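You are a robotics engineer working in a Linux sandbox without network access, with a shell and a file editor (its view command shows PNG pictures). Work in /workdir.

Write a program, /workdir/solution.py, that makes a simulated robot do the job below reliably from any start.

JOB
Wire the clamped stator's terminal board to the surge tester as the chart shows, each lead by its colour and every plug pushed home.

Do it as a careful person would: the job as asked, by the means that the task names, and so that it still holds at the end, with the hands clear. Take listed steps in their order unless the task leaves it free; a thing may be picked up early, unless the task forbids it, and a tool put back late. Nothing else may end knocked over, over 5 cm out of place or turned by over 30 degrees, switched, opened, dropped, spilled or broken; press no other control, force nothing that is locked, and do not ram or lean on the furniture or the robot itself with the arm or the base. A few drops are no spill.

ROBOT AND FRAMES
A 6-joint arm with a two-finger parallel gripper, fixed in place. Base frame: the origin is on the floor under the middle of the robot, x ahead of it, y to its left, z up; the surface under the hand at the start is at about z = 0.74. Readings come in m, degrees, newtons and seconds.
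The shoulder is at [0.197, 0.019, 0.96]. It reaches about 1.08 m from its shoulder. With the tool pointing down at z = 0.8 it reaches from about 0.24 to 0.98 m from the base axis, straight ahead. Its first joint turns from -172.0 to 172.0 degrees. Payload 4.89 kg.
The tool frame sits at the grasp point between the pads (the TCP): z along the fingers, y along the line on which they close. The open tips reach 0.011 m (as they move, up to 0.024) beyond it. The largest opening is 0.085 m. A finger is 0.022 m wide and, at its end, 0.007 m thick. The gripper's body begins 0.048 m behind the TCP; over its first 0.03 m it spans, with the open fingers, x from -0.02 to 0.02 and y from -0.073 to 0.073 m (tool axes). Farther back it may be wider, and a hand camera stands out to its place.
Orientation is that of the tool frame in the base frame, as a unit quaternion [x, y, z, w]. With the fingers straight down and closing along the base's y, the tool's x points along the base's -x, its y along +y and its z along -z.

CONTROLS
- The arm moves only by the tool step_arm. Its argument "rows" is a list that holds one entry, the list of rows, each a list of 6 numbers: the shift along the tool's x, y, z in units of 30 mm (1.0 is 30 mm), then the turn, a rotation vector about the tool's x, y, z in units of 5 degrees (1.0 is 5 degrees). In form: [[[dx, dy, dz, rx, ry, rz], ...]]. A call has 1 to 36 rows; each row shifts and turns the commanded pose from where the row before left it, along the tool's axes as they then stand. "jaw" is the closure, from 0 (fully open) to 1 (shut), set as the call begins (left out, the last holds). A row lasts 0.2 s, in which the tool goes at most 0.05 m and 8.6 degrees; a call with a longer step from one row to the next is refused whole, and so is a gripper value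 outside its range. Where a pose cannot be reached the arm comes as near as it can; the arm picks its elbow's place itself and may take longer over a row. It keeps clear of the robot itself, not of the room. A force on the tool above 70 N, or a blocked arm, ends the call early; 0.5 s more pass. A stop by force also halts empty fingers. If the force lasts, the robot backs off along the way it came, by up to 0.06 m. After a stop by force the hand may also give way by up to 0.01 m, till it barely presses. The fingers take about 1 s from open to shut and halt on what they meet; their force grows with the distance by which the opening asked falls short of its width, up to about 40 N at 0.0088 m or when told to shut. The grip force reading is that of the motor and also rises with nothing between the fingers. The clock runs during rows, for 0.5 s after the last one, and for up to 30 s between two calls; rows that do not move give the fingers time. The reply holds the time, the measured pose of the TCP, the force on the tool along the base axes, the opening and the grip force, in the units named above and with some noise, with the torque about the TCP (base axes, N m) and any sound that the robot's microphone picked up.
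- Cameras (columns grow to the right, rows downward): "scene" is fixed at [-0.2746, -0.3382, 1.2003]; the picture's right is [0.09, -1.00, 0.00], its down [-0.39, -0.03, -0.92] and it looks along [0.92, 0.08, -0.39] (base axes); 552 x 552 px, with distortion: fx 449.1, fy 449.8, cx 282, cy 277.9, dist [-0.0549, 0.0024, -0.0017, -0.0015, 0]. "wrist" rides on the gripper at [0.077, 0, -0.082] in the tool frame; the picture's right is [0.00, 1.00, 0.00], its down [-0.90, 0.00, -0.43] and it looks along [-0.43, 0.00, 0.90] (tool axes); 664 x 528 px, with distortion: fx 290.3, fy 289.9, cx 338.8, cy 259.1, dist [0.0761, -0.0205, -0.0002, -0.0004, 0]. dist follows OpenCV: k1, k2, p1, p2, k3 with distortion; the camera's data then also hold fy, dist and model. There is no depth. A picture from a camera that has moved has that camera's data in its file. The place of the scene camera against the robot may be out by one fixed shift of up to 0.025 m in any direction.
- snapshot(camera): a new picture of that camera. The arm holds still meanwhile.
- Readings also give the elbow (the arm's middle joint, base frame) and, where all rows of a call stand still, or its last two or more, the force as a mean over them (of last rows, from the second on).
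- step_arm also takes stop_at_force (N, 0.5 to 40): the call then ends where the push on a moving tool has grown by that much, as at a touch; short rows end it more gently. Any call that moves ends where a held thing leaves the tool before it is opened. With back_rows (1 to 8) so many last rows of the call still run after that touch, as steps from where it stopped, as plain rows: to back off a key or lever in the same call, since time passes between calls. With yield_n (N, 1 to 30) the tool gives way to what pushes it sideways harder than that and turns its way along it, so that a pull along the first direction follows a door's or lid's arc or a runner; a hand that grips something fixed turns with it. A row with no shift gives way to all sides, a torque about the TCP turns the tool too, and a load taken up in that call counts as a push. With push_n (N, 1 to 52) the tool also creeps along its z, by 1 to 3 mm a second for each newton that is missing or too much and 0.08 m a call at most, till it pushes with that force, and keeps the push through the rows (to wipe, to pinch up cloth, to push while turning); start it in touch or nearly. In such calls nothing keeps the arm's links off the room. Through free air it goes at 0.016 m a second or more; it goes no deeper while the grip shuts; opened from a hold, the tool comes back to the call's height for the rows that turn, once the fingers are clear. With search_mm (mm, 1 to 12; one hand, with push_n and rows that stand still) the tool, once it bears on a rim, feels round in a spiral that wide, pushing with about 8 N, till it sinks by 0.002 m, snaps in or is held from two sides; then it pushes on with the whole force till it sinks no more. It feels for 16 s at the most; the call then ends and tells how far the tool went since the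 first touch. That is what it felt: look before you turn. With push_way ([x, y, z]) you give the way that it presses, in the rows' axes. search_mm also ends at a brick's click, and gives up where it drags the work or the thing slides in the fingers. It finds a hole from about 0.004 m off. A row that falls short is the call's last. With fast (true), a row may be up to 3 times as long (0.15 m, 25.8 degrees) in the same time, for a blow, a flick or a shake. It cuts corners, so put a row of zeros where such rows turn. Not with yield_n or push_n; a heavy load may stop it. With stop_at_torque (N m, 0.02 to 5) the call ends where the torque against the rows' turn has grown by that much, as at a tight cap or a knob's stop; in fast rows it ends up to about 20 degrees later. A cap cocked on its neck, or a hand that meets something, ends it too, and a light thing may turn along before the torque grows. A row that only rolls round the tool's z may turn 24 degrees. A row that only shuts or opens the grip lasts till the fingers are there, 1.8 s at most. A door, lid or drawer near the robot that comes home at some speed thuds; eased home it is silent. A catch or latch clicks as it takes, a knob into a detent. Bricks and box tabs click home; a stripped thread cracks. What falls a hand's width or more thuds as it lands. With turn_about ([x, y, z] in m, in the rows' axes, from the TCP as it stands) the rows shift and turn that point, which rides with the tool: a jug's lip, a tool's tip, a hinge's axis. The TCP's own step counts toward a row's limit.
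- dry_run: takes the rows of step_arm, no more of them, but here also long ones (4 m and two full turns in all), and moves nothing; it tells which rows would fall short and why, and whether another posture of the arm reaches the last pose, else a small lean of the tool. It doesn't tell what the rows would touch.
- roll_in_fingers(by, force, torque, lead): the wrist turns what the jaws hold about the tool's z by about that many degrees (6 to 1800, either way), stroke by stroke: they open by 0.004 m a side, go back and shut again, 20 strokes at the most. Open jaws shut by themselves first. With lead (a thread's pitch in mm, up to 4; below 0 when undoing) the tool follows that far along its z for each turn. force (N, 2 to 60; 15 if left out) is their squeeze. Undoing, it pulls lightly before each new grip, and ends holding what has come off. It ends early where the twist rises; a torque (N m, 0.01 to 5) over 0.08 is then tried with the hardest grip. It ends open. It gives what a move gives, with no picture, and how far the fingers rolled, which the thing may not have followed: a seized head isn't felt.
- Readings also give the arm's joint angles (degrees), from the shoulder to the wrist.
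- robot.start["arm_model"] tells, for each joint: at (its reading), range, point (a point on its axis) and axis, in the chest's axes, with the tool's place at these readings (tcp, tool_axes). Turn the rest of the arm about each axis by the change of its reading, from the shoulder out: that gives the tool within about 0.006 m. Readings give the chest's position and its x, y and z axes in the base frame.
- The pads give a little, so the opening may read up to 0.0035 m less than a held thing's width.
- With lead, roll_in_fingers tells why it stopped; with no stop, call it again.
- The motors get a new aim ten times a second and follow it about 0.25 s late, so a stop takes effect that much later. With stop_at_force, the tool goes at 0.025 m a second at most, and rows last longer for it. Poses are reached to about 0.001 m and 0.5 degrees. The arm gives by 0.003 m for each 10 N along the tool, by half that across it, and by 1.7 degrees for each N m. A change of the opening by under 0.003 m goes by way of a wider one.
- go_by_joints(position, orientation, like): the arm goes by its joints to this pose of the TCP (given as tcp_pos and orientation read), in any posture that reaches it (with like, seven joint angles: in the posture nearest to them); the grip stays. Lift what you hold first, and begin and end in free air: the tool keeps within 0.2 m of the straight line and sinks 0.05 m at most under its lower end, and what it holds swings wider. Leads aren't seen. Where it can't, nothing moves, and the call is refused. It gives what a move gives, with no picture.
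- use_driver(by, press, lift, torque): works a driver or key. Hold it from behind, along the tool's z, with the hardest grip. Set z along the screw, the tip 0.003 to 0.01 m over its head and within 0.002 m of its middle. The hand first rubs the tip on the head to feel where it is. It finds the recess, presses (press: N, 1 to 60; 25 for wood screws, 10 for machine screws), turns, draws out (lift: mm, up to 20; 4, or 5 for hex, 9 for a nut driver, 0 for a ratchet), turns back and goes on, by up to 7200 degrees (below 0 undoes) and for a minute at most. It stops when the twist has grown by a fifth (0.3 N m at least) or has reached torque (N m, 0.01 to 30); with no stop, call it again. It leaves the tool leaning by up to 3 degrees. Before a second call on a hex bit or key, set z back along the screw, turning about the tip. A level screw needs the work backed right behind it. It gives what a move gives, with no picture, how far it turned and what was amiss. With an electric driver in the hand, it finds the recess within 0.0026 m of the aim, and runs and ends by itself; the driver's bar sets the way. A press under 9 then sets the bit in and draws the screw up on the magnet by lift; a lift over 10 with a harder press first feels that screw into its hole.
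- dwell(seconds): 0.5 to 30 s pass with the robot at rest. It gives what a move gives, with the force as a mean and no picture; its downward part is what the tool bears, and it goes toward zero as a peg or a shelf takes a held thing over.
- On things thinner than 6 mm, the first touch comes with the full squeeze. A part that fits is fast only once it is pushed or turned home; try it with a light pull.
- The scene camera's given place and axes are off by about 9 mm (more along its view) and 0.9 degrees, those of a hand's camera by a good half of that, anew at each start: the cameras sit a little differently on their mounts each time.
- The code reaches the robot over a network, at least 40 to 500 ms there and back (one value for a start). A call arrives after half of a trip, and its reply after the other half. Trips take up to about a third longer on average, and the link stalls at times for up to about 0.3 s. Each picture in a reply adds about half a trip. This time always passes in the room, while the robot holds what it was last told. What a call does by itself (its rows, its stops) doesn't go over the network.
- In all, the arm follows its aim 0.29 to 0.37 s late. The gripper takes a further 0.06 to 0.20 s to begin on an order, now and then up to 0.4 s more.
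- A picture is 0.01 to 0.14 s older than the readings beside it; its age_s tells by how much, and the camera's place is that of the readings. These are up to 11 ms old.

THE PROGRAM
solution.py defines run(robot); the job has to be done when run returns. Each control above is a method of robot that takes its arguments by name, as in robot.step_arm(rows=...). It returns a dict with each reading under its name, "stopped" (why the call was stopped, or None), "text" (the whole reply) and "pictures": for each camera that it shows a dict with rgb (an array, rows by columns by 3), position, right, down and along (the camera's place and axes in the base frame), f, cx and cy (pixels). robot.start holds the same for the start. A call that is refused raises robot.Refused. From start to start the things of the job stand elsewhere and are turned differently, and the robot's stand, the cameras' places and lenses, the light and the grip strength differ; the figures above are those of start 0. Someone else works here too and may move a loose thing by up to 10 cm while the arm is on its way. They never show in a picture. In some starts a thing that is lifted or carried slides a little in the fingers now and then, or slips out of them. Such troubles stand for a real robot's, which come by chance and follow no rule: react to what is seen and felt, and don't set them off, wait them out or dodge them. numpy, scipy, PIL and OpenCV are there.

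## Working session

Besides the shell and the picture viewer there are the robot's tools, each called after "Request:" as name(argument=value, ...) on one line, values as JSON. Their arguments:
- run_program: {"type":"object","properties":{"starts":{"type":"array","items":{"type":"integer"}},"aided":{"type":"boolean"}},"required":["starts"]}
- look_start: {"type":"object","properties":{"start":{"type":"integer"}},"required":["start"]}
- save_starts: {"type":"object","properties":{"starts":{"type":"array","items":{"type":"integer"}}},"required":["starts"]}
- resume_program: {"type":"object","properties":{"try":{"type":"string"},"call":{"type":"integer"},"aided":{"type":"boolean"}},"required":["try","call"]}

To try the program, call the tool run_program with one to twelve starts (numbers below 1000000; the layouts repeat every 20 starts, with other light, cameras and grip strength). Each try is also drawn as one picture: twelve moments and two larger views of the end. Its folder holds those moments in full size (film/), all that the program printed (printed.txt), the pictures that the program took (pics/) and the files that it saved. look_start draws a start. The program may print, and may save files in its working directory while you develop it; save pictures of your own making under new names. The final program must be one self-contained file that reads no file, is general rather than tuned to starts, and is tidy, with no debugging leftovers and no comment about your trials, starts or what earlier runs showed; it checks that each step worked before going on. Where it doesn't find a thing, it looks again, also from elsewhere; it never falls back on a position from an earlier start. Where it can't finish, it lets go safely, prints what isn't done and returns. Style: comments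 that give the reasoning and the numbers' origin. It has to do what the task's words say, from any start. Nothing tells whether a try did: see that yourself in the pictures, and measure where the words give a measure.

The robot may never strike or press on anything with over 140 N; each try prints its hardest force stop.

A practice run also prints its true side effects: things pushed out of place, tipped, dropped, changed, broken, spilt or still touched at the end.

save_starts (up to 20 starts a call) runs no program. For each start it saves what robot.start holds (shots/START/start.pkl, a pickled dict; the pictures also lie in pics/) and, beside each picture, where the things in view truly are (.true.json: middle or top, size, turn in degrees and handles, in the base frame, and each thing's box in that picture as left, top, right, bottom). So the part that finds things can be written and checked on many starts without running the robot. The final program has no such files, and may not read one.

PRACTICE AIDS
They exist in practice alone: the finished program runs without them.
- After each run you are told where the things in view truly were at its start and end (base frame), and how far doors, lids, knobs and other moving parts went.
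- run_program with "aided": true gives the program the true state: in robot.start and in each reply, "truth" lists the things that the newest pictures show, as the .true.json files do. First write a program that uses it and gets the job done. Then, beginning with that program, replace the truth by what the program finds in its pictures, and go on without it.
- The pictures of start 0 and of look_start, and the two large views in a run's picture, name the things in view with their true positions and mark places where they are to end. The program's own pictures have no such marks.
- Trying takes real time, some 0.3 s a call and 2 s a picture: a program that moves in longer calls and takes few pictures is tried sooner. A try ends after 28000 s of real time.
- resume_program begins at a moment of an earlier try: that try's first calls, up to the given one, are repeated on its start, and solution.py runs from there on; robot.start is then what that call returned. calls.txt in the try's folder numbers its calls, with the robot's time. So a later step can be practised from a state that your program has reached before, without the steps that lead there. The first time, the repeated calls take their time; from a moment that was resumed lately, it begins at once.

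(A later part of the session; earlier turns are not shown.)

```bash
cd /workdir && cat src/f_plugs.py
```

```text
# ---------------------------------------------------------------- plugs

# A plug as measured in close pictures, along its axis from the body's front face.
PIN, BODY, BOOT, RADIUS, PIN_RADIUS = 0.016, 0.032, 0.010, 0.0075, 0.002


class Plug:
    """Middle of the body's front face and the way the pin points."""

    def __init__(self, colour, face, way, quality=0.0):
        self.colour, self.face, self.way, self.quality = colour, np.array(face, float), unit(way), quality
        self.middle = self.at(-BODY / 2)

    def at(self, along):
        return self.face + self.way * along

    def gap(self, points):
        """Distance of points from the pin, the body and the boot."""
        along = (points - self.face) @ self.way
        off = np.linalg.norm(points - self.face - along[..., None] * self.way, axis=-1)
        return np.min([np.hypot(np.maximum(off - radius, 0), along - np.clip(along, low, high))
                       for low, high, radius in ((0, PIN, PIN_RADIUS), (-BODY, 0, RADIUS), (-BODY - BOOT, 0, 0.004))], axis=0)


class TopView:
    """A picture laid out on a level plane in the bench's frame, with each cell's likeness to the leads' colours."""

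    CELL = 0.0015

    def __init__(self, view, bench, height, middle, reach):
        self.view, self.bench, self.height = view, bench, height
        steps = np.arange(-reach, reach, self.CELL)
        self.corner = bench.local(middle)[:2] - reach
        u, v = np.meshgrid(self.corner[0] + reach + steps, self.corner[1] + reach + steps, indexing="ij")
        self.points = bench.origin + np.dstack([u, v, np.full_like(u, height)]) @ bench.frame
        uv = view.project(self.points)
        self.rgb = sample(view.rgb, uv)
        self.seen = view.inside(uv) & (sample(view.hand, uv) == 0) & ~bench.hides(view.pos, self.points)
        # The ground's brightness: a median over 6 cm, in which the thin leads do not count.
        grey = self.rgb.mean(2).astype(np.uint8)
        grey[~self.seen] = np.median(grey[self.seen]) if self.seen.any() else 0
        self.ground = cv2.medianBlur(grey, 41).astype(np.float32) + 1
        self.like = (likeness(self.rgb, self.ground) * self.seen[..., None]).astype(np.float32)

    def read(self, layer, points):
        cells = (self.bench.local(points)[..., :2] - self.corner) / self.CELL
        return sample(np.ascontiguousarray(layer, np.float32), cells[..., ::-1])

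    def rough_plugs(self, colour):
        """Poses in which a plug of this colour may lie in the plane, best first."""
        like = np.ascontiguousarray(self.like[..., COLOURS.index(colour)])
        thick = cv2.filter2D(like, -1, disc_kernel(0, 0.0055, self.CELL))
        around = cv2.filter2D(like, -1, disc_kernel(0.020, 0.025, self.CELL))
        middles = self.points[(thick > 0.55) & (around < 0.5) & (thick > cv2.dilate(thick, np.ones((5, 5))) - 0.12)]
        if len(middles) == 0:
            return []
        middles = middles[::len(middles) // 1500 + 1]
        tint = np.log(self.rgb.astype(np.float32) + 10)
        brass = tint[..., :2].min(2) - tint[..., 2]
        angles = np.radians(np.arange(0, 360, 10))
        ways = np.c_[np.cos(angles), np.sin(angles), 0 * angles]

        def mean(layer, along, across):
            """Mean over spots given in mm from the body's middle, for every middle and every way."""
            a, b = (m.reshape(-1, 1, 1) / 1000 for m in np.meshgrid(along, across))
            return self.read(layer, middles[:, None, None] + a * ways + b * np.cross(UP, ways)).mean(1)

        body = mean(like, (-13, -8, -3, 3, 8, 13), (-4.5, 0, 4.5))
        # The twin may lie right beside it, so one free side is nearly enough.
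        sides = [0.6 * mean(like, (-12, 0, 12), (12.5 * s,)) + 0.6 * mean(like, (-23, 23), (7 * s,)) for s in (-1, 1)]
        beside = 0.7 * np.minimum(*sides) + 0.3 * np.maximum(*sides)
        tail = mean(like, (-23, -27), (0,)) - mean(like, (37, 40), (0,))
        pin = np.clip(mean(brass, (24, 27, 30), (0,)) - mean(brass, (24, 27, 30), (-6, 6)), -0.1, 0.4)
        score = body - beside + 0.25 * tail + pin
        best = [(i, score[i].argmax()) for i in np.argsort(-score.max(1)) if score[i].max() > 0.9]
        return [Plug(colour, middles[i] + ways[k] * BODY / 2, ways[k], score[i, k]) for i, k in best]

    def plugs(self, colour):
        """The plugs of this colour that lie in the plane, and things that may be plugs but did not fit well."""
        tried, fits = [], []
        for rough in self.rough_plugs(colour):
            if len(tried) < 10 and not (any(p.quality > 0.9 and p.gap(rough.middle) < 0.005 for _, p in fits) or any(
                    np.linalg.norm(t.middle - rough.middle) < 0.005 and t.way @ rough.way > 0.99 for t in tried)):
                tried.append(rough)
                fits.append((rough, fit_lying(self.view, rough)))
        sure, doubtful = [], []
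        for rough, plug in sorted(fits, key=lambda f: -f[1].quality - 0.3 * f[0].quality):
            if any(p.gap(plug.middle) < 0.005 for p in sure + doubtful):
                continue
            if plug.quality > 0.75 and plug.quality + rough.quality > 1.85:
                sure.append(plug)
            elif rough.quality > 1.1 and plug.quality + rough.quality > 1.7:
                doubtful.append(rough)
        return sure, doubtful

    def trace(self, plug):
        """Points 6 mm apart along the cable from a plug's boot on, as far as its colour can be followed."""
        like = np.ascontiguousarray(self.like[..., COLOURS.index(plug.colour)])
        points, angle, blind = [np.r_[plug.at(-BODY - BOOT)[:2], self.bench.table + self.height]], bearing(-plug.way), 0
        turns = np.linspace(-0.6, 0.6, 13)
        while len(points) < 45 and blind < 4:
            ways = np.array([heading(angle + t) for t in turns])
            ahead = self.read(like, points[-1] + ways[:, None] * np.array([0.003, 0.006, 0.009, 0.012])[:, None]).mean(1)
            k = (ahead - 0.2 * np.abs(turns)).argmax()
            blind = blind + 1 if ahead[k] < 0.15 else 0
            angle += turns[k]
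            points.append(points[-1] + 0.006 * heading(angle))
        return np.array(points[:len(points) - blind])

    def covers(self, plug, colours):
        """How often cables of these other colours pass over the half of the cable that is next to this plug."""
        line = self.trace(plug)[:38]
        if len(line) < 3 or not colours:
            return 0
        fine = np.array([np.interp(np.arange(0, len(line) - 1, 0.2), np.arange(len(line)), c) for c in line.T]).T
        across = np.cross(UP, unit(np.gradient(fine, axis=0)))[:, None] * np.linspace(-0.002, 0.002, 5)[:, None]
        like = self.read(self.like, fine[:, None] + across)
        own = like[..., COLOURS.index(plug.colour)].max(1)
        other = like[:, 2, [COLOURS.index(c) for c in colours]].max(1)
        hidden = (own < 0.5 * np.median(own)) & (other > 0.4)
        return int(np.sum(np.diff(np.flatnonzero(hidden), prepend=-9) > 4))

    def clutter(self, points):
        """How much each place looks like some lead."""
        return self.read(self.like.max(2), points)


# The outline as rows of (place along the axis, radius, rounding, way the end faces or 0 for a side, angle from the middle).
OUTLINE = np.array([(-s, RADIUS, 0, 0, a) for s in np.linspace(0.003, BODY - 0.004, 6) for a in (-90, 90)]
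                   + [(s, PIN_RADIUS, 0, 0, a) for s in (0.008, 0.011) for a in (-90, 90)]
                   + [(-BODY - s, 0.0041 - 0.12 * s, 0, 0, a) for s in (0.004, 0.0075) for a in (-90, 90)]
                   + [(-0.0016, RADIUS - 0.0016, 0.0016, 1, a) for a in (-55, -42, -30, 30, 42, 55)]
                   + [(0.003 - BODY, RADIUS - 0.003, 0.003, -1, a) for a in (-80, -65, 65, 80)]
                   + [(PIN - 0.001, 0.0002, 0.001, 1, a) for a in (-20, 0, 20)])


def outline(face, way, eye, table=OUTLINE):
    """Points on the outline of a plug, or of many, as seen from `eye`, and the outward normals there."""
    def dot(a, b):
        return (a * b).sum(-1, keepdims=True)

    along, radius, rounding, sense, angle = table.T[:, :, None]
    face, way = face[..., None, :], way[..., None, :]
    middle = face + way * along
    near = eye - face - way * dot(eye - face, way)
    distance = np.sqrt(dot(near, near))
    near = near / distance
    # A side's edge is where the sight line grazes it; of a rim, the half shows that reaches farther out.
    angle = np.where(sense == 0, np.sign(angle) * np.arccos(np.minimum(radius / distance, 0.9)), np.radians(angle))
    half = np.where(sense * dot(middle - eye, way) < 0, -1, 1)
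    radial = half * near * np.cos(angle) + np.cross(way, near) * np.sin(angle)
    spot = middle + radius * radial
    normal = unit(np.cross(np.cross(way, radial), spot - eye) + 1e-12)
    normal = np.where(sense == 0, radial, normal * np.sign(dot(normal, radial + sense * way)))
    return spot + rounding * normal, normal


def fit_plug(views, guess, doubt, spans=(0.004, 0.0025, 0.0015)):
    """Fit a plug's pose to its edges in the pictures.  `doubt(face, way)` gives further misses that should be zero.

    The quality is the share of outline points that found an edge within 0.5 mm or 0.7 pixels."""
    across = unit(np.cross(guess.way, UP if abs(guess.way[2]) < 0.9 else heading(0)))
    turns = np.array([across, np.cross(guess.way, across)])

    def pose(x):
        return guess.face + x[:3], unit(guess.way + x[3:5] @ turns)

    x = np.zeros(6)   # shift, turn, and the pixels by which blur and shading move every edge outward
    for span in spans:
        seen = []
        for view in views:
            points, normals = outline(*pose(x), view.pos)
            uv = view.project(points)
            out = view.project(points + 0.001 * normals) - uv
            per_mm = np.linalg.norm(out, axis=1)
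            out /= per_mm[:, None] + 1e-9
            steps = np.arange(-1, 1.001, 0.04) * max(span * 1000 * np.median(per_mm), 2.5)
            line = uv[:, None] + out[:, None] * steps[None, :, None]
            change = sample(view.tones, line + 0.5 * out[:, None]) - sample(view.tones, line - 0.5 * out[:, None])
            slope = np.linalg.norm(change, axis=2)
            peak = (slope * np.exp(-0.7 * (steps / steps[-1]) ** 2)).argmax(1)
            weight = np.maximum(slope - 0.6 * slope[np.arange(len(peak)), peak][:, None], 0)
            weight *= np.abs(steps[None] - steps[peak][:, None]) < 1.5
            edge = uv + out * ((weight * steps).sum(1) / (weight.sum(1) + 1e-9))[:, None]
            use = view.inside(uv, 4) & (slope[np.arange(len(peak)), peak] > 3)
            seen.append((view, edge, out, use, np.maximum(0.7, 0.5 * per_mm)))

        def edge_misses(x):
            return np.concatenate([(((view.project(outline(*pose(x), view.pos)[0]) - edge) * out).sum(1) + x[5]) * use
                                   for view, edge, out, use, _ in seen])

        def misses(x):
            m = edge_misses(x) / 0.35
            return np.r_[np.sign(m) * np.sqrt(4 * np.log1p(m * m / 4)), doubt(*pose(x)), x[5] / 0.2]

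        x = least_squares(misses, x, x_scale=[0.001] * 3 + [0.03] * 2 + [0.3], max_nfev=12).x
    good = (np.abs(edge_misses(x)) < np.concatenate([s[4] for s in seen])) & np.concatenate([s[3] for s in seen])
    return Plug(guess.colour, *pose(x), good.mean())


def fit_lying(view, rough):
    """A lying plug's pose from one picture.  Its height is taken as known, since shadows spoil a guess from its size."""
    return fit_plug([view], rough, lambda face, way: [(face - way * BODY / 2 - rough.middle)[2] / 0.0004, (way - rough.way)[2] / 0.02])


# Spots on one side of a held plug, as in OUTLINE, and their weights; a weight below 0 wants no edge there.
FLANK = np.array([(s / 1000, PIN_RADIUS, 0, 0, 90, 0.7) for s in range(6, 14)]
                 + [(s / 1000, PIN_RADIUS, 0, 0, 90, -0.7) for s in range(18, 22)]
                 + [(-s / 1000, 0.0072, 0, 0, 90, 0.5) for s in range(1, 5)]
                 + [(-BODY - s / 1000, 0.0041 - 0.00012 * s, 0, 0, 90, 0.7) for s in range(4, 10)]
                 + [(-BODY - BOOT - s / 1000, 0.0033, 0, 0, 90, -0.5) for s in range(2, 5)]
                 + [(PIN - 0.002, 0.0001, 0.002, 1, a, 1.5) for a in (0, 30)]
                 + [(-0.0016, RADIUS - 0.0018, 0.0016, 1, a, 1.2) for a in (28, 40, 52, 65)]
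                 + [(0.003 - BODY, RADIUS - 0.003, 0.003, -1, a, 0.7) for a in (60, 75)]
                 + [(0.0003 - BODY - BOOT, 0.0025, 0.0003, -1, a, 0.8) for a in (50, 65)])


def plug_between_fingers(sights, held):
    """Face and way in tool axes of the plug in the hand, from pictures (view, tool pose) with different backgrounds.

    Between flat pads a plug can only slide and turn in the tool's xz plane, so that plane is searched.  An edge
    counts as far as it shows on both sides of the plug and in every picture, which one of the background does not."""
    middle, slant = held[0] - held[1] * BODY / 2, np.arctan2(held[1][0], held[1][2])
    table = np.vstack([FLANK[:, :5], FLANK[:, :5] * [1, 1, 1, 1, -1]])
    camera, (place, axes) = sights[0]
    best = np.zeros(4)   # turn, slide along the axis, across it, and sideways with the fingers
    for spans, counts in (((0, 0, 0, 0.002), (1, 1, 1, 41)), ((0.72, 0.014, 0.004, 0), (37, 41, 5, 1)),
                          ((0, 0, 0, 0.001), (1, 1, 1, 21)), ((0.06, 0.0015, 0.002, 0), (13, 11, 9, 1))):
        tries = np.array([m.ravel() for m in np.meshgrid(*(b + np.linspace(-s, s, c) for b, s, c in zip(best, spans, counts)))]).T
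        ways = np.c_[np.sin(slant + tries[:, 0]), 0 * tries[:, 0], np.cos(slant + tries[:, 0])]
        faces = middle + ways * (BODY / 2 + tries[:, 1:2]) + np.cross([0, 1, 0], ways) * tries[:, 2:3] + [0, 1, 0] * tries[:, 3:]
        points, normals = outline(place + faces @ axes.T, ways @ axes.T, camera.pos, table)
        pixels = [camera.project(points + side * normals) for side in (-0.0004, 0.0004)]
        edges = []
        for view, _ in sights:
            inner, outer = (sample(view.tones, uv) for uv in pixels)
            edges.append(np.tanh(np.linalg.norm(outer - inner, axis=2) / (inner + outer + 60).sum(2) / 0.07) ** 0.7)
        edge = (np.min(edges, axis=0) + np.mean(edges, axis=0)) / 2
        score = np.minimum(*np.split(edge, 2, axis=1)) @ FLANK[:, 5] - np.abs(tries) @ (2, 50, 200, 0)
        k = score.argmax()
        best = tries[k]
    return faces[k], ways[k]
```

```bash
cd /workdir && cat src/w_job.py src/x_hands.py
```

```text
# ---------------------------------------------------------------- getting about and looking

CAMERA = np.array([0.077, 0.0, -0.082])
SIGHT = unit([-0.24, 0.0, 0.97])   # in tool axes: the middle of that part of the picture which the fingers leave free


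class Scout:
    """Moves the empty hand round the bench and looks."""

    def __init__(self, robot):
        self.robot, self.arm = robot, Arm(robot)
        self.base = self.arm.kin.base
        self.bench = None
        self.standing = {}    # socket: colour of the plug that is home in it
        self.last_seen = {}   # colour: where a loose plug of it was seen last

    def obstacles(self, half=0.008, top=BODY + BOOT + 0.003):
        """The fixed things and a box round every standing plug."""
        plugs = [(u - half, u + half, v - half, v + half, h + top) for u, v, h in self.bench.local(self.bench.sockets[list(self.standing)])]
        return np.vstack([self.bench.boxes, np.reshape(plugs, (-1, 5))])

    def with_arches(self):
        """The fixed things and the space in which the springy cables of standing plugs arch, up to 0.16 m high."""
        if not self.bench:
            return None
        v = self.bench.local(self.bench.sockets[list(self.standing)])[:, 1]
        return np.vstack([self.bench.boxes] + [(-0.12, 0.06, x - 0.06, x + 0.06, 0.16) for x in v])

    def clearance(self, path, opening, kin=None, boxes=None):
        """For each pose the gap between hand or arm and the things on the bench; -1 where the arm cannot take the pose."""
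        kin = kin or self.arm.kin
        places, axes = np.array([p for p, _ in path]), np.array([R for _, R in path])
        q = kin.joints(places, axes)
        good = kin.within(q)
        gaps = np.where(good, 1.0, -1.0)
        if self.bench is not None and good.any():
            balls = hand_balls(opening)
            points = np.concatenate([places[good, None] + np.einsum("nij,kj->nki", axes[good], balls[:, :3]), kin.forward(q[good])[2]], 1)
            radii = np.r_[balls[:, 3], 0.065, 0.08, 0.075, 0.065]   # the hand, then the forearm and the wrist's housings
            # The finger tips may come right down to the table, so they are not held against it.
            over_table = points[..., 2] - self.bench.table + np.where(radii < 0.005, 0.03, 0)
            gaps[good] = (np.minimum(self.bench.room(points, self.obstacles() if boxes is None else boxes), over_table) - radii).min(1)
        return gaps

    def passable(self, path, opening, gap, kin=None):
        """Whether the arm can run through all the poses, keeping this gap and with no joint passing its end stop."""
        q = (kin or self.arm.kin).joints(np.array([p for p, _ in path]), np.array([R for _, R in path]))
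        return np.abs(np.diff(q, axis=0)).max(initial=0) < 0.5 and self.clearance(path, opening, kin).min() > gap

    def swing(self, a, b):
        """Poses from a to b with every joint turning evenly, which keeps them all within their ranges."""
        kin = self.arm.kin
        qa, qb = kin.joints(*a)[0], kin.joints(*b)[0]
        if np.isnan(qa + qb).any():
            return between(a, b)
        n = int(np.abs(qb - qa).max() / np.radians(2)) + 2
        places, axes, _ = kin.forward(np.linspace(qa, qb, n + 1)[1:-1])
        return list(zip(places, axes)) + [b]

    def raised(self, pose, z):
        """The pose lifted towards height z, drawn in or out from the shoulder as far as the arm's reach asks."""
        inward = heading(bearing(self.base - pose[0]))
        for share in (1, 0.7, 0.4):
            for back in sorted(np.arange(-0.1, 0.2, 0.01), key=abs):
                lifted = (pose[0] + UP * share * max(z - pose[0][2], 0) + inward * back, pose[1])
                if self.clearance([lifted], 0.03)[0] > 0 and self.passable(between(pose, lifted), 0.03, -0.01):
                    return lifted
        return pose

    def travel(self, goal, kin=None, opening=None, settle=2):
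        """Take the empty hand to a pose, over the top of the leads that stand in the sockets."""
        arm = self.arm
        if kin not in (None, arm.kin):
            self.change_posture(kin, bearing(goal[0] - self.base))
        start = arm.aim
        table = self.bench.table if self.bench else 0.74
        ways = []
        for height in (0.17, 0.23, 0.30, 0.37):
            a, b = self.raised(start, table + height), self.raised(goal, table + height)
            over = self.swing(a, b)
            gap = min(min(p[2] for p, _ in over) - table - 0.12, self.clearance(over, 0.085, boxes=self.with_arches()).min())
            ways.append((gap, between(start, a) + over + between(b, goal)))
            if gap > 0.02:
                break
        if not arm.follow(max(ways, key=lambda w: w[0])[1], opening=opening, settle=settle):
            raise Trouble(f"the arm was stopped on its way: {arm.reading['stopped'] or 'out of reach'}")
        arm.trim()

    def change_posture(self, kin, towards):
        """The wrist is turned over high above the table and near the base, where nothing stands."""
        towards = np.clip(towards, -1.2, 1.2)
        place = np.r_[self.base[:2], 1.13] + 0.45 * heading(towards)
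        if self.bench:
            self.travel((place, tool_axes(towards, 0.5, np.pi - self.arm.kin.sense * 0.9)), settle=0)
        self.arm.go_by_joints(place, tool_axes(towards, 0.5, np.pi - kin.sense * 0.9 if kin.sense > 0 else np.pi), kin)
        if self.arm.kin is not kin:
            raise Trouble("the wrist did not turn over")

    def viewpoint(self, target, distance, yaw=None, lean=0.25, roll=0.0):
        """The free pose nearest to one that looks at the target along `yaw`, `lean` from straight down."""
        yaw = bearing(target - self.base) if yaw is None else yaw
        poses, costs = [], []
        for farther in (0, 0.06, 0.12):
            for turn in np.radians([0, -15, 15, -30, 30, -50, 50, -75, 75, -110, 110]):
                for more in np.radians(np.arange(-24, 50, 6)):
                    sight = heading(yaw + turn) * np.sin(lean + more) - UP * np.cos(lean + more)
                    axes = Rot.from_rotvec(sight * roll).as_matrix() @ tool_axes(yaw + turn, lean + more + np.arcsin(-SIGHT[0]), np.pi)
                    poses.append((target - sight * (distance + farther) - axes @ CAMERA, axes))
                    costs.append(abs(more) + 0.4 * abs(turn) + 6 * farther)
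        costs = np.where(self.clearance(poses, 0.085) > 0.03, costs, np.inf)
        if np.isinf(costs.min()):
            raise Trouble("no pose to look from")
        return poses[costs.argmin()]

    def look_at(self, target, distance, **how):
        self.travel(self.viewpoint(target, distance, **how), opening=0.085)
        return self.arm.look()

    def survey(self):
        """Find both panels, then fit them and the hand camera's mount to views from several sides."""
        start, base, z = self.robot.start, self.base, 0.74 + PANEL_HEIGHT
        guesses = []
        for name in ("scene", "wrist"):
            boards, testers = find_panels(View(start["pictures"][name]), z, base)
            pair = side_by_side(boards, testers)
            if pair:
                guesses.insert(0, (pair[0][:3] + pair[1][:3]) / 2)
            guesses += [b[:3] for b in boards[:1]]
        own = bearing(self.arm.pose[0] - base)
        sweep = [np.r_[base[:2], z] + 0.55 * heading(np.clip(own + a, -1.5, 1.5)) for a in (0, 0.6, -0.6, 1.2, -1.2, 1.8)]
        self.change_posture(self.arm.postures[0], bearing((guesses + sweep)[0] - base))
        for guess in guesses[:1] + sweep:
            view = self.look_at(guess, 0.40)
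            panels = side_by_side(*find_panels(view, z, base))
            if panels:
                break
        else:
            raise Trouble("the terminal board and the tester were not found")
        self.bench = bench = Bench(panels)
        views = [view]
        for v, distance, turn, lean, roll in ((0.03, 0.24, -0.5, 0.3, -0.9), (-0.03, 0.24, 0.5, 0.3, 0.9), (0, 0.22, 0, 0.75, 0)):
            views.append(self.look_at(bench.at(0, v, PANEL_HEIGHT), distance, yaw=bench.yaw + turn, lean=lean, roll=roll))
        for reach in (0.006, 0.003, 0.002):
            sightings = [(view, p, i, ring_centre(view, point, reach))
                         for view in views for p in (0, 1) for i, point in enumerate(grid_points(panels[p]))]
            sightings = [s for s in sightings if s[3] is not None]
            self.arm.mount, panels, miss = calibrate(sightings, panels)
        self.bench = Bench(panels)
        note("survey", len(sightings), miss, self.arm.mount, panels)
        return views

    def colours_of_sockets(self, views):
        """The lead's colour for each of the twelve sockets, from the chart.  The tester's own rings tell which group is its."""
        bench = self.bench
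        circle = 0.008 * np.array([heading(a) for a in np.linspace(0, 2 * np.pi, 24)])
        rings = np.array([np.median(sample(view.rgb, view.project(bench.sockets[6:, None] + circle)), axis=1) for view in views])
        # Glare only adds light, so each ring is taken from the view in which it is darkest but one.
        rings = name_colours(rings[np.argsort(rings.sum(2), axis=0)[1], np.arange(6)])[0]
        for distance, turn, lean in ((0.38, 0, 0.9), (0.33, 0.3, 1.0), (0.43, -0.3, 0.8), (0.30, 0, 0.8)):
            groups = read_chart(self.look_at(bench.at(0.28, 0, 0.12), distance, yaw=bench.yaw + turn, lean=lean), bench)
            if groups:
                return groups[1] + groups[0] if groups[0] == rings != groups[1] else groups[0] + groups[1]
        raise Trouble("the chart could not be read")

    def lying(self, view, rough):
        """A plug's pose from one picture.  Its height is taken as known, since shadows spoil a guess from its size."""
        rest = rough.at(-BODY / 2)[2]
        return fit_plug([view], rough, lambda face, way: [((face - way * BODY / 2)[2] - rest) / 0.0004, (way[2] - rough.way[2]) / 0.02])

    def overview(self, target, distance=0.37, turn=0.0):
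        """Look down at the table.  Returns the view, the plugs that lie there and the places of things that may be plugs."""
        view = self.look_at(target, distance, yaw=self.bench.yaw + turn)
        top = TopView(view, self.bench, RADIUS, target, 0.33)
        plugs, doubtful = [], []
        for colour in COLOURS:
            for rough in top.plugs(colour)[:3] if list(self.standing.values()).count(colour) < 2 else []:
                plug = self.lying(view, rough)
                if plug.quality > 0.75 and plug.quality + rough.quality > 1.85:
                    plugs.append(plug)
                    self.last_seen[colour] = plug.face
                elif rough.quality > 1.1:
                    doubtful.append(rough)
        return view, plugs, doubtful

    def find(self, colour):
        """A view that shows a loose plug of this colour, and all the plugs in that view."""
        bench = self.bench
        hint = bench.local(self.last_seen.get(colour, bench.origin))
        places = [(0.05, 0.33), (0.05, -0.33), (-0.1, 0.2), (-0.1, -0.2), (-0.1, 0.45), (-0.1, -0.45)]
        places.sort(key=lambda p: np.hypot(p[0] - hint[0], p[1] - hint[1]))
        looks = [(bench.at(*p), 0.37, 0.0) for p in places] + [(bench.at(*p), 0.3, -0.6 * np.sign(p[1])) for p in places]
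        closer = 3
        while looks:
            view, plugs, doubtful = self.overview(*looks.pop(0))
            if any(p.colour == colour for p in plugs):
                return view, plugs
            for rough in [p for p in doubtful if p.colour == colour][:min(closer, 1)]:
                closer -= 1
                looks.insert(0, (rough.at(-BODY / 2), 0.25, 0.0))
        raise Trouble(f"no loose {colour} plug was found")

# ---------------------------------------------------------------- taking a plug and pushing it home

PAD_CORNER = np.array([-0.011, 0.0, 0.024])   # the corner of a nearly shut pad that is lowest in a leaning hand
ROUND_PLUG = 0.024   # opening that clears a plug by 4.5 mm a side, too little to gather a cable in with it


def plug_in_hand(slant):
    """Face and way, in tool axes, of a plug taken from the table at this angle between its pin and the fingers.

    The pads' corner reaches 6.5 mm below the plug's axis, 1 mm short of the table, and the middle of the line
    of contact is 23 mm behind the face, so that the tips stay well off the panel."""
    way = np.array([np.sin(slant), 0, np.cos(slant)])
    above = np.array([np.cos(slant), 0, -np.sin(slant)])
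    return PAD_CORNER + 0.0065 * above + (0.0065 * (np.tan(slant) - 1 / np.tan(slant)) / 2 + 0.023) * way, way


def grasp_pose(plug, slant):
    axes = tool_axes(bearing(plug.way), np.pi / 2 - slant + np.arcsin(plug.way[2]), np.pi)
    return plug.face - axes @ plug_in_hand(slant)[0], axes


def upright_pose(point, held, yaw):
    """The pose in which the held plug points straight down with its face at `point`, the fingers leaning out along `yaw`."""
    face, way = held
    axes = tool_axes(yaw, np.arctan2(way[0], way[2]), 0)
    axes = Rot.from_rotvec(np.cross(axes @ way, -UP)).as_matrix() @ axes
    return point - axes @ face, axes


def moved(pose, shift):
    return pose[0] + shift, pose[1]


def finger_points(pose, opening):
    """Points in the middle of both fingers' ends, which are 3.5 mm thick to either side."""
    return pose[0] + np.array([(x, s * (opening / 2 + 0.0035), z) for s in (-1, 1) for x in (-0.009, 0, 0.009)
                               for z in (0.021, 0.012, 0.003)]) @ pose[1].T


def fingers_fit(pose, opening, others):
    return all(other.gap(finger_points(pose, opening)).min() > 0.0045 for other in others)


class Hands(Scout):
    """Takes plugs from the table and puts them into sockets."""

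    LOOK_UP = 0.05    # height over the grasp from which the plug is seen between the fingers

    def carry_path(self, start, held, socket, yaw, kin, gap):
        """Poses that take a held plug to above a socket and turn it upright, or None.

        The way leads over the table in front of the panels, so that the cable trails there and not over the
        sockets, and high enough to pass over the other leads."""
        bench, face = self.bench, held[0]
        a = Rot.from_matrix(start[1]).as_euler("ZYZ")
        here = bench.local(start[0] + start[1] @ face)
        for high in (0.18, 0.155, 0.13) if len(self.standing) > 1 else (0.13,):
            goal = upright_pose(bench.sockets[socket] + UP * (high - PANEL_HEIGHT), held, yaw)
            b, there = Rot.from_matrix(goal[1]).as_euler("ZYZ"), bench.local(goal[0] + goal[1] @ face)
            roll = np.sign((kin.joints(*goal) - kin.joints(*start))[0, 5])
            if np.isnan(roll):
                continue
            turn = np.array([wrap(b[0] - a[0]), b[1] - a[1], roll * ((roll * (b[2] - a[2])) % (2 * np.pi))])
            for lane, rise in ((-0.10, 0.06), (-0.10, 0.12), (-0.13, 0.06), (-0.05, 0.12)):
                corners = np.array([here, (*here[:2], max(rise, here[2])), (min(lane, here[0]), np.clip(here[1], -0.25, 0.25), high),
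                                    (lane, there[1], high), there])
                marks = np.r_[0, np.cumsum(np.linalg.norm(np.diff(corners, axis=0), axis=1) + 1e-6)]
                along = np.linspace(0, marks[-1], 70)
                points = bench.origin + np.array([np.interp(along, marks, c) for c in corners.T]).T @ bench.frame
                for begin, end in ((0.15, 0.85), (0.4, 1.0), (0.0, 0.5), (0.65, 1.0)):
                    share = ramp((along - marks[1]) / (marks[-1] - marks[1]), begin, end)
                    axes = Rot.from_euler("ZYZ", a + share[:, None] * turn).as_matrix()
                    path = list(zip(points - axes @ face, axes))
                    if self.passable(path, 0.015, gap, kin):
                        return path
        return None

    def insertion_yaws(self, held, socket, kin):
        """The directions of the fingers with which a plug so held can go into the socket, with their gaps to other leads."""
        yaws = self.bench.yaw + np.radians(np.arange(-90, 91, 10))
        home = [upright_pose(self.bench.sockets[socket] - UP * 0.002, held, yaw) for yaw in yaws]
        good = self.clearance(home, ROUND_PLUG, kin) > 0.001
        for shift in (lambda axes: UP * 0.09, lambda axes: axes[:, 2] * -0.07):
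            good &= self.clearance([moved(pose, shift(pose[1])) for pose in home], ROUND_PLUG, kin) > 0
        # A standing plug's cable arches up to 7 cm over the panel.
        return yaws[good], self.clearance(home, ROUND_PLUG, kin, self.obstacles(0.02, 0.07))[good]

    def plan(self, plug, others, socket):
        """The best way to take this plug and put it in: (cost, posture, slant, yaw at the socket), or None."""
        bench = self.bench
        mate = [s for s, colour in self.standing.items() if colour == plug.colour]
        side = np.sign(((bench.sockets[mate[0]] if mate else plug.face) - bench.sockets[socket]) @ bench.left)
        options = []
        for kin in self.arm.postures:
            for slant in np.radians([30, 35, 40, 45]):
                grasp, held = grasp_pose(plug, slant), plug_in_hand(slant)
                if (self.clearance([grasp, moved(grasp, UP * self.LOOK_UP)], ROUND_PLUG, kin).min() < 0.003
                        or not fingers_fit(grasp, ROUND_PLUG, others)):
                    continue
                for yaw, gap in zip(*self.insertion_yaws(held, socket, kin)):
                    roll = np.sign((kin.joints(*upright_pose(bench.sockets[socket], held, yaw)) - kin.joints(*grasp))[0, 5])
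                    # The cable ends up on the side to which the hand rolls; a hand turned that way lets it fall to the front.
                    cost = (abs(yaw - bench.yaw - roll * 0.9) + 0.8 * (roll != side) + 3 * abs(slant - np.radians(32))
                            + 25 * max(-gap, 0) + 0.4 * (kin is not self.arm.kin) + 0.3 * (kin.sense > 0))
                    options.append((cost, kin, slant, yaw))
        for cost, kin, slant, yaw in sorted(options, key=lambda o: o[0])[:20]:
            if self.carry_path(grasp_pose(plug, slant), plug_in_hand(slant), socket, yaw, kin, 0.002):
                return cost, kin, slant, yaw
        return None

    def reach(self, goal, **options):
        """Go to a pose in two legs; the second makes up for what the joints' friction left over in the first."""
        arm = self.arm
        short = moved(goal, unit(arm.aim[0] - goal[0]) * 0.012)
        if not arm.go(*short, step=0.02, settle=2, **options):
            return False
        return arm.go(goal[0] + short[0] - arm.pose[0], goal[1], step=0.004, settle=2, **options)

    def grip_plug(self, plug, kin, pose_for):
        """Look at a lying plug once more from just above and close the fingers on it.  Returns the plug as gripped."""
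        arm = self.arm
        self.travel(moved(pose_for(plug), UP * self.LOOK_UP), kin, opening=ROUND_PLUG)
        near = self.lying(arm.look(), plug)
        note("near", near.quality, (near.face - plug.face) * 1000, near.way[2])
        if near.quality < 0.6:
            raise Trouble(f"the {plug.colour} plug is not where it was seen")
        pose = pose_for(near)
        if self.clearance([pose], ROUND_PLUG)[0] < 0:
            raise Trouble(f"there is no room for the hand at the {plug.colour} plug")
        self.reach(pose, stop_at_force=7)
        # A finger that stands on a cable stays 4 mm high, which still gives a grip.
        if arm.pose[0][2] - pose[0][2] > 0.005:
            raise Trouble(f"the fingers did not get down beside the {plug.colour} plug")
        arm.grip(0)
        arm.trim()
        note("grip", arm.width, (arm.pose[0] - pose[0]) * 1000, arm.force)
        if not 0.0125 < arm.width < 0.0162:
            raise Trouble(f"the fingers closed to {arm.width * 1000:.1f} mm, not on the {plug.colour} plug alone")
        return near

    def carry(self, path, **options):
        if not self.arm.follow(path, **{"step": 0.03, "settle": 2, **options}) or self.arm.width < 0.0125:
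            raise Trouble("the plug slipped out of the fingers" if self.arm.width < 0.0125 else "the hand was stopped on its way")

    def connect(self, plug, socket, kin, slant, yaw):
        """Take a plug to its socket and push it home.  If it will not go in, it is laid back on the table."""
        arm = self.arm
        plug = self.grip_plug(plug, kin, lambda p: grasp_pose(p, slant))
        place, axes = arm.pose
        held = (plug.face - place) @ axes * [1, 0, 1], unit(plug.way @ axes * [1, 0, 1])
        path = self.carry_path(arm.aim, held, socket, yaw, kin, -0.004)
        if not path:
            raise Trouble(f"there is no way from here to the socket for the {plug.colour} plug")
        try:
            self.carry(path)
            self.seat(held, socket, yaw, path[-1])
        except Trouble:
            if arm.width > 0.0125:
                self.lay_back(path)
            raise
        self.standing[socket] = plug.colour
        self.withdraw()

    def lay_back(self, path):
        """Take the held plug back along the way it came and lower it till it touches."""
        arm = self.arm
        k = np.argmin([np.linalg.norm((p - arm.pose[0])[:2]) + 0.1 * np.linalg.norm(R - arm.pose[1]) for p, R in path])
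        arm.go(np.r_[arm.aim[0][:2], path[k][0][2]], step=0.02, settle=0)
        back = between(arm.aim, path[k]) + [pose for pose in path[k::-1] if pose[0][2] > path[0][0][2] + 0.03]
        arm.follow(back, step=0.03)
        arm.go(*path[0], step=0.004, stop_at_force=3)

    def measure_hold(self, held):
        """The plug's place in the fingers, seen against two backgrounds."""
        arm = self.arm
        sights = [(arm.look(), arm.pose)]
        self.carry([moved(arm.aim, -0.015 * UP - 0.02 * self.bench.away)])
        sights.append((arm.look(), arm.pose))
        face, way = plug_between_fingers(sights, held)
        turn = np.arctan2(way[0], way[2]) - np.arctan2(held[1][0], held[1][2])
        shift = face - way * BODY / 2 - held[0] + held[1] * BODY / 2
        note("held", *held, np.degrees(turn), shift * 1000)
        # The pictures tell the turn to 3 degrees and the slide to 1 mm; within that, the grasp itself tells more.
        if abs(turn) < np.radians(5) and np.linalg.norm(shift[::2]) < 0.003:
            return np.array([held[0][0], face[1], held[0][2]]), held[1]
        return face, way

    def seat(self, held, socket, yaw, above):
        """Push the held plug home, until it snaps."""
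        arm, point = self.arm, self.bench.sockets[socket]
        tried = []
        for _ in range(3):
            held = self.measure_hold(held)
            yaws = [y for y in self.insertion_yaws(held, socket, arm.kin)[0] if all(abs(y - t) > 0.3 for t in tried)
                    and self.passable(between(arm.aim, upright_pose(point + UP * 0.09, held, y)), 0.015, 0)]
            if not yaws or not 0.25 < held[1][0] < 0.75:
                raise Trouble("the plug has slid in the fingers")
            yaw = min(yaws, key=lambda y: abs(y - yaw))
            high = (arm.aim[0] + arm.aim[1] @ held[0] - point)[2]
            self.carry(between(arm.aim, upright_pose(point + UP * high, held, yaw)), settle=0)
            home = upright_pose(point, held, yaw)
            if not arm.go(*moved(home, UP * (PIN + 0.008)), step=0.02, settle=2, stop_at_force=9):
                tried.append(yaw)
            else:
                for stroke in range(7):
                    outcome = self.push_in(home)
                    if outcome == "home":
                        return
                    if outcome == "missed":
                        break
                    self.rake(home, stroke)
            arm.trim()
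            self.carry([moved(arm.aim, UP * 0.03)], step=0.01, settle=0)
            self.carry([moved(arm.aim, UP * (above[0][2] - arm.aim[0][2]))])
        raise Trouble("the plug did not go into its socket")

    def push_in(self, home):
        """From just above a socket: "home", "missed", or "pinched" if the pin is in and the plug stops short unsnapped."""
        arm = self.arm

        def height():
            return (arm.pose[0] - home[0])[2]

        off = (arm.aim[0] - arm.pose[0]) * [1, 1, 0]   # what the joints' friction has left over
        arm.heard = ""
        arm.go(*moved(home, off + UP * 0.005), step=0.003, settle=2, stop_at_force=6)
        note("in", (arm.pose[0] - home[0]) * 1000, arm.force)
        if height() > 0.009:
            # The mouth takes the pin from 1.5 mm off; from farther it has to be felt for.
            arm.send([np.zeros(6)] * 2, push_n=8, search_mm=7, push_way=(-UP @ home[1]).tolist())
            arm.trim()
            note("felt", (arm.pose[0] - home[0]) * 1000, arm.force)
            if height() > 0.009 or arm.width < 0.0125:
                return "missed"
        # The detent takes some 12 N and the arm gives 3 mm for 10 N; from about 22 N on the plug slides in the fingers.
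        for depth in (0.0065, 0.009, 0.0115):
            arm.go(np.r_[arm.aim[0][:2], home[0][2] - depth], step=0.002, settle=3)
            note("home", (arm.pose[0] - home[0]) * 1000, arm.force, arm.heard)
            if arm.force[2] > (12 if "snap" in arm.heard else 21) or arm.reading["stopped"]:
                break
        return "home" if "snap" in arm.heard else "pinched"

    def rake(self, home, stroke):
        """Draw the pin out and use it to push aside a cable that has got under the plug."""
        arm, bench = self.arm, self.bench
        # The plug's face has stopped on a 4 mm cable, so this much higher the pin's tip is 1 mm over the panel.
        centre = (np.r_[home[0][:2], arm.pose[0][2] + 0.0142], home[1])
        arm.go(np.r_[arm.aim[0][:2], centre[0][2] + 0.002], step=0.004, settle=2)
        note("rake", stroke, arm.force)
        arm.look()
        angles = bench.yaw + np.arange(16) * np.pi / 8
        steps = np.arange(0.003, 0.064, 0.003)
        free = [np.argmax(np.r_[self.clearance([moved(centre, heading(a) * s) for s in steps], 0.015) < 0.003, True]) * 0.003 for a in angles]

        def spot(angle, distance, up=0.0):
            room = np.interp(angle, angles, free, period=2 * np.pi)
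            return moved(centre, heading(angle) * min(distance, room) + UP * up)

        if stroke in (0, 2, 5):
            reach = 0.02 + 0.012 * stroke
            path = [spot(2 * np.pi * t, reach * min(t, 1)) for t in np.linspace(0, 2, 97)]
        else:
            angle = bench.yaw + {1: np.pi, 3: 0, 4: np.pi / 2, 6: -np.pi / 2}[stroke]
            path = [spot(0, 0, 0.02), spot(angle + np.pi, 0.016, 0.02), spot(angle + np.pi, 0.016), spot(angle, 0.06)]
        arm.follow(path + [centre], step=0.008, settle=2, stop_at_force=8)
        if np.linalg.norm(arm.aim[0] - centre[0]) > 0.001:
            arm.go(*moved(arm.aim, UP * 0.003), step=0.004, settle=0)
            arm.go(*moved(centre, UP * 0.003), step=0.004, settle=2)
        arm.look()

    def withdraw(self):
        """Open, and leave along the fingers and then upward.  A pull of 9 N on a cable would draw its plug."""
        arm = self.arm
        arm.go(*arm.pose, settle=0)
        arm.grip(ROUND_PLUG)
        arm.trim()
        free = arm.go(arm.aim[0] - arm.aim[1][:, 2] * 0.06, step=0.02, stop_at_force=4)
        for turn in (0, 0.5 * np.pi, -0.5 * np.pi, np.pi, 0, None):
            if free and arm.follow(between(arm.aim, self.raised(arm.aim, self.bench.table + 0.23)), stop_at_force=4):
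                return
            note("hooked", arm.force, self.bench.local(arm.pose[0]))
            arm.look()
            if turn is None:
                raise Trouble("the hand is caught in a cable")
            # Give the cable slack and step out from under it.
            aside = moved(arm.aim, heading(bearing(arm.aim[1][:, 2]) + turn) * 0.04 - UP * 0.01)
            if self.passable(between(arm.aim, aside), ROUND_PLUG, 0.002):
                arm.go(*aside, stop_at_force=3)
            free = True
```

```bash
cd /workdir && cat src/y_shift.py src/z_run.py
```

```text
# ---------------------------------------------------------------- moving a plug that lies awkwardly

LEAD = 0.45           # length of a cable
ROUND_CABLE = 0.016   # opening that clears a cable by 6 mm a side


def steep_pose(point, yaw, tilt, depth):
    """Fingers astride something that runs through `point` along `yaw`, their lowest corner `depth` below it."""
    lowest = PAD_CORNER[2] * np.cos(tilt) - PAD_CORNER[0] * abs(np.sin(tilt))
    return point - heading(yaw) * 0.02 * np.sin(tilt) + UP * (lowest - depth), tool_axes(yaw, tilt, np.pi)


def turned(pose, about, angle, shift):
    """The pose turned about the upright through a point, then shifted."""
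    turn = Rot.from_rotvec(UP * angle).as_matrix()
    return about + turn @ (pose[0] - about) + shift, turn @ pose[1]


def trail(nodes, shifts):
    """Where a chain's last two nodes end up when its first is drawn along each of the shifts."""
    lengths = np.linalg.norm(np.diff(nodes, axis=0), axis=1)
    chains = np.repeat(nodes[None], len(shifts), axis=0)
    for _ in range(40):
        chains[:, 0] += shifts / 40
        for k, length in enumerate(lengths):
            chains[:, k + 1] = chains[:, k] + length * unit(chains[:, k + 1] - chains[:, k])
    return chains[:, -2], chains[:, -1]


class Shifter(Hands):
    """Brings a plug that the leaning hand cannot take to where it can, with fingers that stand steeply."""

    def handiness(self, faces, yaws, others):
        """For plugs that would lie so: 1 if they and slightly different ones can be taken, less if only some can."""
        bench = self.bench
        ways = np.c_[np.cos(yaws), np.sin(yaws), 0 * yaws]
        u, v, _ = bench.local(faces - ways * BODY / 2).T
        free = (u > -0.16) & (np.abs(v) < 0.52) & (np.minimum(bench.room(faces + ways * PIN), bench.room(faces - ways * BODY)) > 0.012)
        for other in others:
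            free &= other.gap(faces - ways * BODY / 2) > 0.03
        slant, share = np.radians(35), np.zeros(len(faces))
        for swivel in (-0.25, 0, 0.25) if free.any() else ():
            axes = Rot.from_euler("ZYZ", [(yaw + swivel, np.pi / 2 + slant, np.pi) for yaw in yaws[free]]).as_matrix()
            poses = list(zip(faces[free] - axes @ plug_in_hand(slant)[0], axes))
            share[free] += np.max([(self.clearance(poses, 0.045, kin) > 0.004) * (0.9 if kin.sense > 0 else 1) for kin in self.arm.postures], 0) / 3
        return share

    def steep_grips(self, point, way, depth, opening, others, swivels=(0,)):
        """Ways to stand the fingers astride a plug or a cable, as (cost, posture, turn from `way`, tilt)."""
        grips = []
        for kin in self.arm.postures:
            tries = [(back + swivel, tilt) for back in (0, np.pi) for swivel in swivels for tilt in np.radians([-15, 0, 15, 30, 45])]
            poses = [steep_pose(point, bearing(way) + turn, tilt, depth) for turn, tilt in tries]
            gaps = np.minimum(*(self.clearance([moved(pose, UP * up) for pose in poses], opening, kin) for up in (0.003, self.LOOK_UP)))
            grips += [(abs(tilt - 0.2) + 2 * abs(np.sin(turn)) + 0.4 * (kin is not self.arm.kin), kin, turn, tilt)
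                      for (turn, tilt), pose, gap in zip(tries, poses, gaps) if gap > 0.002 and fingers_fit(pose, opening, others)]
        return sorted(grips, key=lambda grip: grip[0])

    def slack(self, colour, points, spent=0.0):
        """How much cable is left over between points and the lead's standing plug, whose cable first has to come down."""
        mates = [s for s, c in self.standing.items() if c == colour]
        return LEAD - spent - 0.10 - np.linalg.norm((points - self.bench.sockets[mates[0]])[..., :2], axis=-1) if mates else 1 + 0 * points[..., 0]

    def move_plug(self, plug, others, top):
        """Take a plug by its body and lay it in a handy place.  Returns whether there was a way to."""
        bench, arm, middle = self.bench, self.arm, plug.at(-BODY / 2)
        grips = self.steep_grips(middle, plug.way, 0.0065, ROUND_PLUG, others)
        if not grips:
            return False
        u, v, turn = (m.ravel() for m in np.meshgrid(np.arange(-0.12, 0.15, 0.03), np.arange(-0.48, 0.49, 0.03), np.arange(-1.2, 1.21, 0.3)))
        places, yaws = bench.origin + np.c_[u, v, 0 * u + RADIUS] @ bench.frame, bench.yaw + turn
        ways = np.c_[np.cos(yaws), np.sin(yaws), 0 * yaws]
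        far = np.linalg.norm(places - middle, axis=1)
        clutter = np.max([top.clutter(places + ways * a + np.cross(UP, ways) * b) for a in (-0.015, 0, 0.015) for b in (-0.015, 0, 0.015)], 0)
        # A plug that is pushed ahead has its cable bunched behind it, which would turn it back.
        cost = 5 * far + 0.7 * np.abs(wrap(yaws - bearing(plug.way))) + 0.5 * clutter + 0.3 * np.abs(turn)
        order = np.flatnonzero((far > 0.025) & (far < 0.4) & (self.slack(plug.colour, places) > 0))
        order = order[np.argsort(cost[order])][:900]
        handy = self.handiness(places[order] + ways[order] * BODY / 2, yaws[order], others)
        order = order[np.argsort(cost[order] + 3 * (1 - handy))][:min(40, np.sum(handy > 0.5))]

        def way_to(k, pose):
            end = turned(pose, middle, wrap(yaws[k] - bearing(plug.way)), places[k] - middle)
            for height in (0.03, 0.08, 0.14, 0.18):
                a, b = (moved(p, UP * max(bench.table + height + RADIUS - z, 0.015)) for p, z in ((pose, middle[2]), (end, places[k, 2])))
                path = between(moved(pose, UP * 0.004), a) + between(a, b) + between(b, moved(end, UP * 0.01))
                if self.passable(path, 0.03, 0.002, kin) and self.clearance(between(a, b), 0.03, kin, self.with_arches()).min() > (-0.05 if height < 0.18 else -1):
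                    return path, end
            return None

        for k in order:
            for _, kin, turn, tilt in grips[:8]:
                def pose_for(p):
                    return steep_pose(p.at(-BODY / 2), bearing(p.way) + turn, tilt, 0.0065)

                way = way_to(k, pose_for(plug))
                if way:
                    note("move", bench.local(middle), bench.local(places[k]), np.degrees(wrap(yaws[k] - bearing(plug.way))), kin.sense, turn, tilt)
                    self.grip_plug(plug, kin, pose_for)
                    self.carry(way[0], step=0.02)
                    arm.go(*way[1], step=0.004, stop_at_force=3)
                    self.let_go()
                    self.last_seen[plug.colour] = places[k]
                    return True
        return False

    def draw_cable(self, plug, others, top):
        """Take a plug's cable and draw the plug along the table.  Returns whether there was a way to."""
        bench, line = self.bench, top.trace(plug)
        angles, lengths = (m.ravel() for m in np.meshgrid(np.arange(-1.75, 1.76, 0.25), (0.05, 0.08, 0.12, 0.16, 0.21)))
        options, last = [], -9
        for i in range(4, min(len(line) - 2, 40)):
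            way = unit(line[i - 2] - line[i + 2])
            beside = np.array([line[i] + way * a + np.cross(UP, way) * b for a in (-0.01, 0, 0.01) for b in (-0.014, -0.01, -0.007, 0.007, 0.01, 0.014)])
            if i < last + 4 or top.clutter(beside).max() > 0.5 or bench.local(line[i])[0] < -0.2:
                continue
            grips = self.steep_grips(line[i], way, 0.001, ROUND_CABLE, others + [plug], (0, -0.4, 0.4))
            if not grips:
                continue
            last = i
            shifts = np.array([heading(bearing(-way) + a) * d for a, d in zip(angles, lengths)])
            boot, middle = trail(np.vstack([line[i:2:-5], line[0], np.r_[plug.at(-BODY / 2)[:2], line[0, 2]]]), shifts)
            ways = unit(middle - boot)
            handy = self.handiness(middle + ways * BODY / 2 + UP * 0.0055, np.arctan2(ways[:, 1], ways[:, 0]), others)
            slack = self.slack(plug.colour, line[i] + shifts, 0.006 * i)
            good = (bench.local(line[i] + shifts)[:, 0] > -0.19) & (slack > min(0, self.slack(plug.colour, line[i], 0.006 * i)))
            good &= (handy > 0.25) & (np.linalg.norm(middle - plug.at(-BODY / 2), axis=1) > 0.025)
            options += [(grips[0][0] + 0.02 * i + 3 * lengths[k] + 0.3 * abs(angles[k]) + 3 * (1 - handy[k]), i, way, grips, shifts[k], angles[k], middle[k])
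                        for k in np.flatnonzero(good)]
        for _, i, way, grips, shift, angle, middle in sorted(options, key=lambda o: o[0])[:60]:
            for _, kin, turn, tilt in grips[:4]:
                pose = steep_pose(line[i], bearing(way) + turn, tilt, 0.001)
                # The hand turns with the cable, so that no kink is left to spring back.
                for share in (1, 0.5, 0):
                    end = turned(pose, line[i], share * np.clip(angle, -1, 1), shift + UP * 0.008)
                    if self.passable(between(moved(pose, UP * 0.008), end), ROUND_CABLE, 0.003, kin):
                        note("draw", i, len(line), bench.local(line[i]), shift @ bench.frame.T, bench.local(middle), kin.sense, turn, tilt)
                        self.grip_cable(plug.colour, line[i], way, kin, pose)
                        self.arm.go(*moved(self.arm.aim, UP * 0.008), settle=0)
                        self.arm.go(*end, step=0.02, stop_at_force=5)
                        self.let_go()
                        self.last_seen[plug.colour] = middle
                        return True
        return False

    def grip_cable(self, colour, point, way, kin, pose):
        """Look at a cable once more from just above, set the fingers down astride it and close them."""
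        arm = self.arm
        self.travel(moved(pose, UP * self.LOOK_UP), kin, opening=0.04)
        top = TopView(arm.look(), self.bench, 0.002, point, 0.06)
        offsets, side = np.arange(-0.012, 0.0121, 0.001), np.cross(UP, way)
        like = top.read(top.like[..., COLOURS.index(colour)], point + offsets[:, None, None] * side + np.linspace(-0.008, 0.008, 9)[:, None] * way)
        like = np.convolve(like.mean(1), np.ones(3) / 3, "same") - 10 * np.abs(offsets)
        note("cable", like.max(), offsets[like.argmax()])
        if like.max() < 0.2:
            raise Trouble(f"the {colour} cable is not where it was seen")
        pose = moved(pose, side * offsets[like.argmax()])
        arm.go(*moved(pose, UP * 0.012), step=0.02, opening=ROUND_CABLE, stop_at_force=6)
        arm.go(*moved(pose, -UP * 0.003), step=0.003, stop_at_force=3)
        arm.go(*moved(arm.pose, UP * 0.001), settle=0)
        arm.grip(0)
        arm.trim()
        note("pinch", arm.width, (arm.pose[0] - pose[0]) * 1000, arm.force)
        if not 0.0006 < arm.width < 0.0055:
            raise Trouble(f"the fingers closed to {arm.width * 1000:.1f} mm, not on the {colour} cable alone")

    def let_go(self):
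        arm = self.arm
        arm.grip(ROUND_PLUG)
        arm.trim()
        arm.go(*self.raised(arm.aim, arm.aim[0][2] + 0.05), step=0.02, settle=0)

    def shift(self, plugs, others, view, by_cable):
        """Move one of a lead's loose plugs.  Holding the plug itself is the surer way, unless that has just failed."""
        ways = [self.move_plug, self.draw_cable]
        for way in ways[::-1] if by_cable else ways:
            for plug in sorted(plugs, key=lambda p: np.linalg.norm(p.face - self.base)):
                if way(plug, [p for p in plugs + others if p is not plug], TopView(view, self.bench, 0.002, plug.face, 0.33)):
                    return
        raise Trouble(f"the {plugs[0].colour} plug lies where the hand cannot get at it")

# ---------------------------------------------------------------- the job

class Job(Shifter):

    def wire(self, socket, colour):
        """Get a plug of this colour home in this socket; after any trouble, start again from looking for it."""
        failures = 0
        for _ in range(12):
            try:
                view, plugs = self.find(colour)
                own, others = ([p for p in plugs if (p.colour == colour) == same] for same in (True, False))
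                plans = [(self.plan(p, [o for o in plugs if o is not p], socket), p) for p in own]
                plans = [(*plan, p) for plan, p in plans if plan]
                note("==", colour, socket, len(own), len(plans), failures)
                if plans and failures % 3 < 2:
                    _, kin, slant, yaw, plug = min(plans, key=lambda plan: plan[0])
                    note("plan", _, kin.sense, np.degrees(slant), np.degrees(yaw - self.bench.yaw), self.bench.local(plug.face))
                    self.connect(plug, socket, kin, slant, yaw)
                    return True
                failures += bool(plans)
                self.shift(own, others, view, failures % 2 == 1)
            except Trouble as trouble:
                print(f"{colour} lead: {trouble}")
                note("trouble", trouble)
                self.let_go()
                failures += 1
                if socket in self.standing:
                    return True
        return False

    def do(self):
        bench_views = self.survey()
        bench = self.bench
        wanted = self.colours_of_sockets(bench_views)
        for v in (0.33, -0.33):
            self.overview(bench.at(0.05, v))
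        # The nearest lead comes first, and its nearer socket, so that no cable is drawn across a lead that still lies there.
        for colour in sorted(COLOURS, key=lambda c: abs(bench.local(self.last_seen.get(c, bench.at(0, 1)))[1])):
            sockets = [s for s in range(12) if wanted[s] == colour]
            for socket in sorted(sockets, key=lambda s: np.linalg.norm(bench.sockets[s] - self.last_seen.get(colour, bench.origin))):
                self.wire(socket, colour)
            self.look_at(bench.at(-0.04, 0, 0.04), 0.33, yaw=bench.yaw, lean=0.3)
        print("missing", [s for s in range(12) if s not in self.standing], self.arm.heard)


def run(robot):
    try:
        Job(robot).do()
    except Trouble as trouble:
        print(f"Not done: {trouble}")
```

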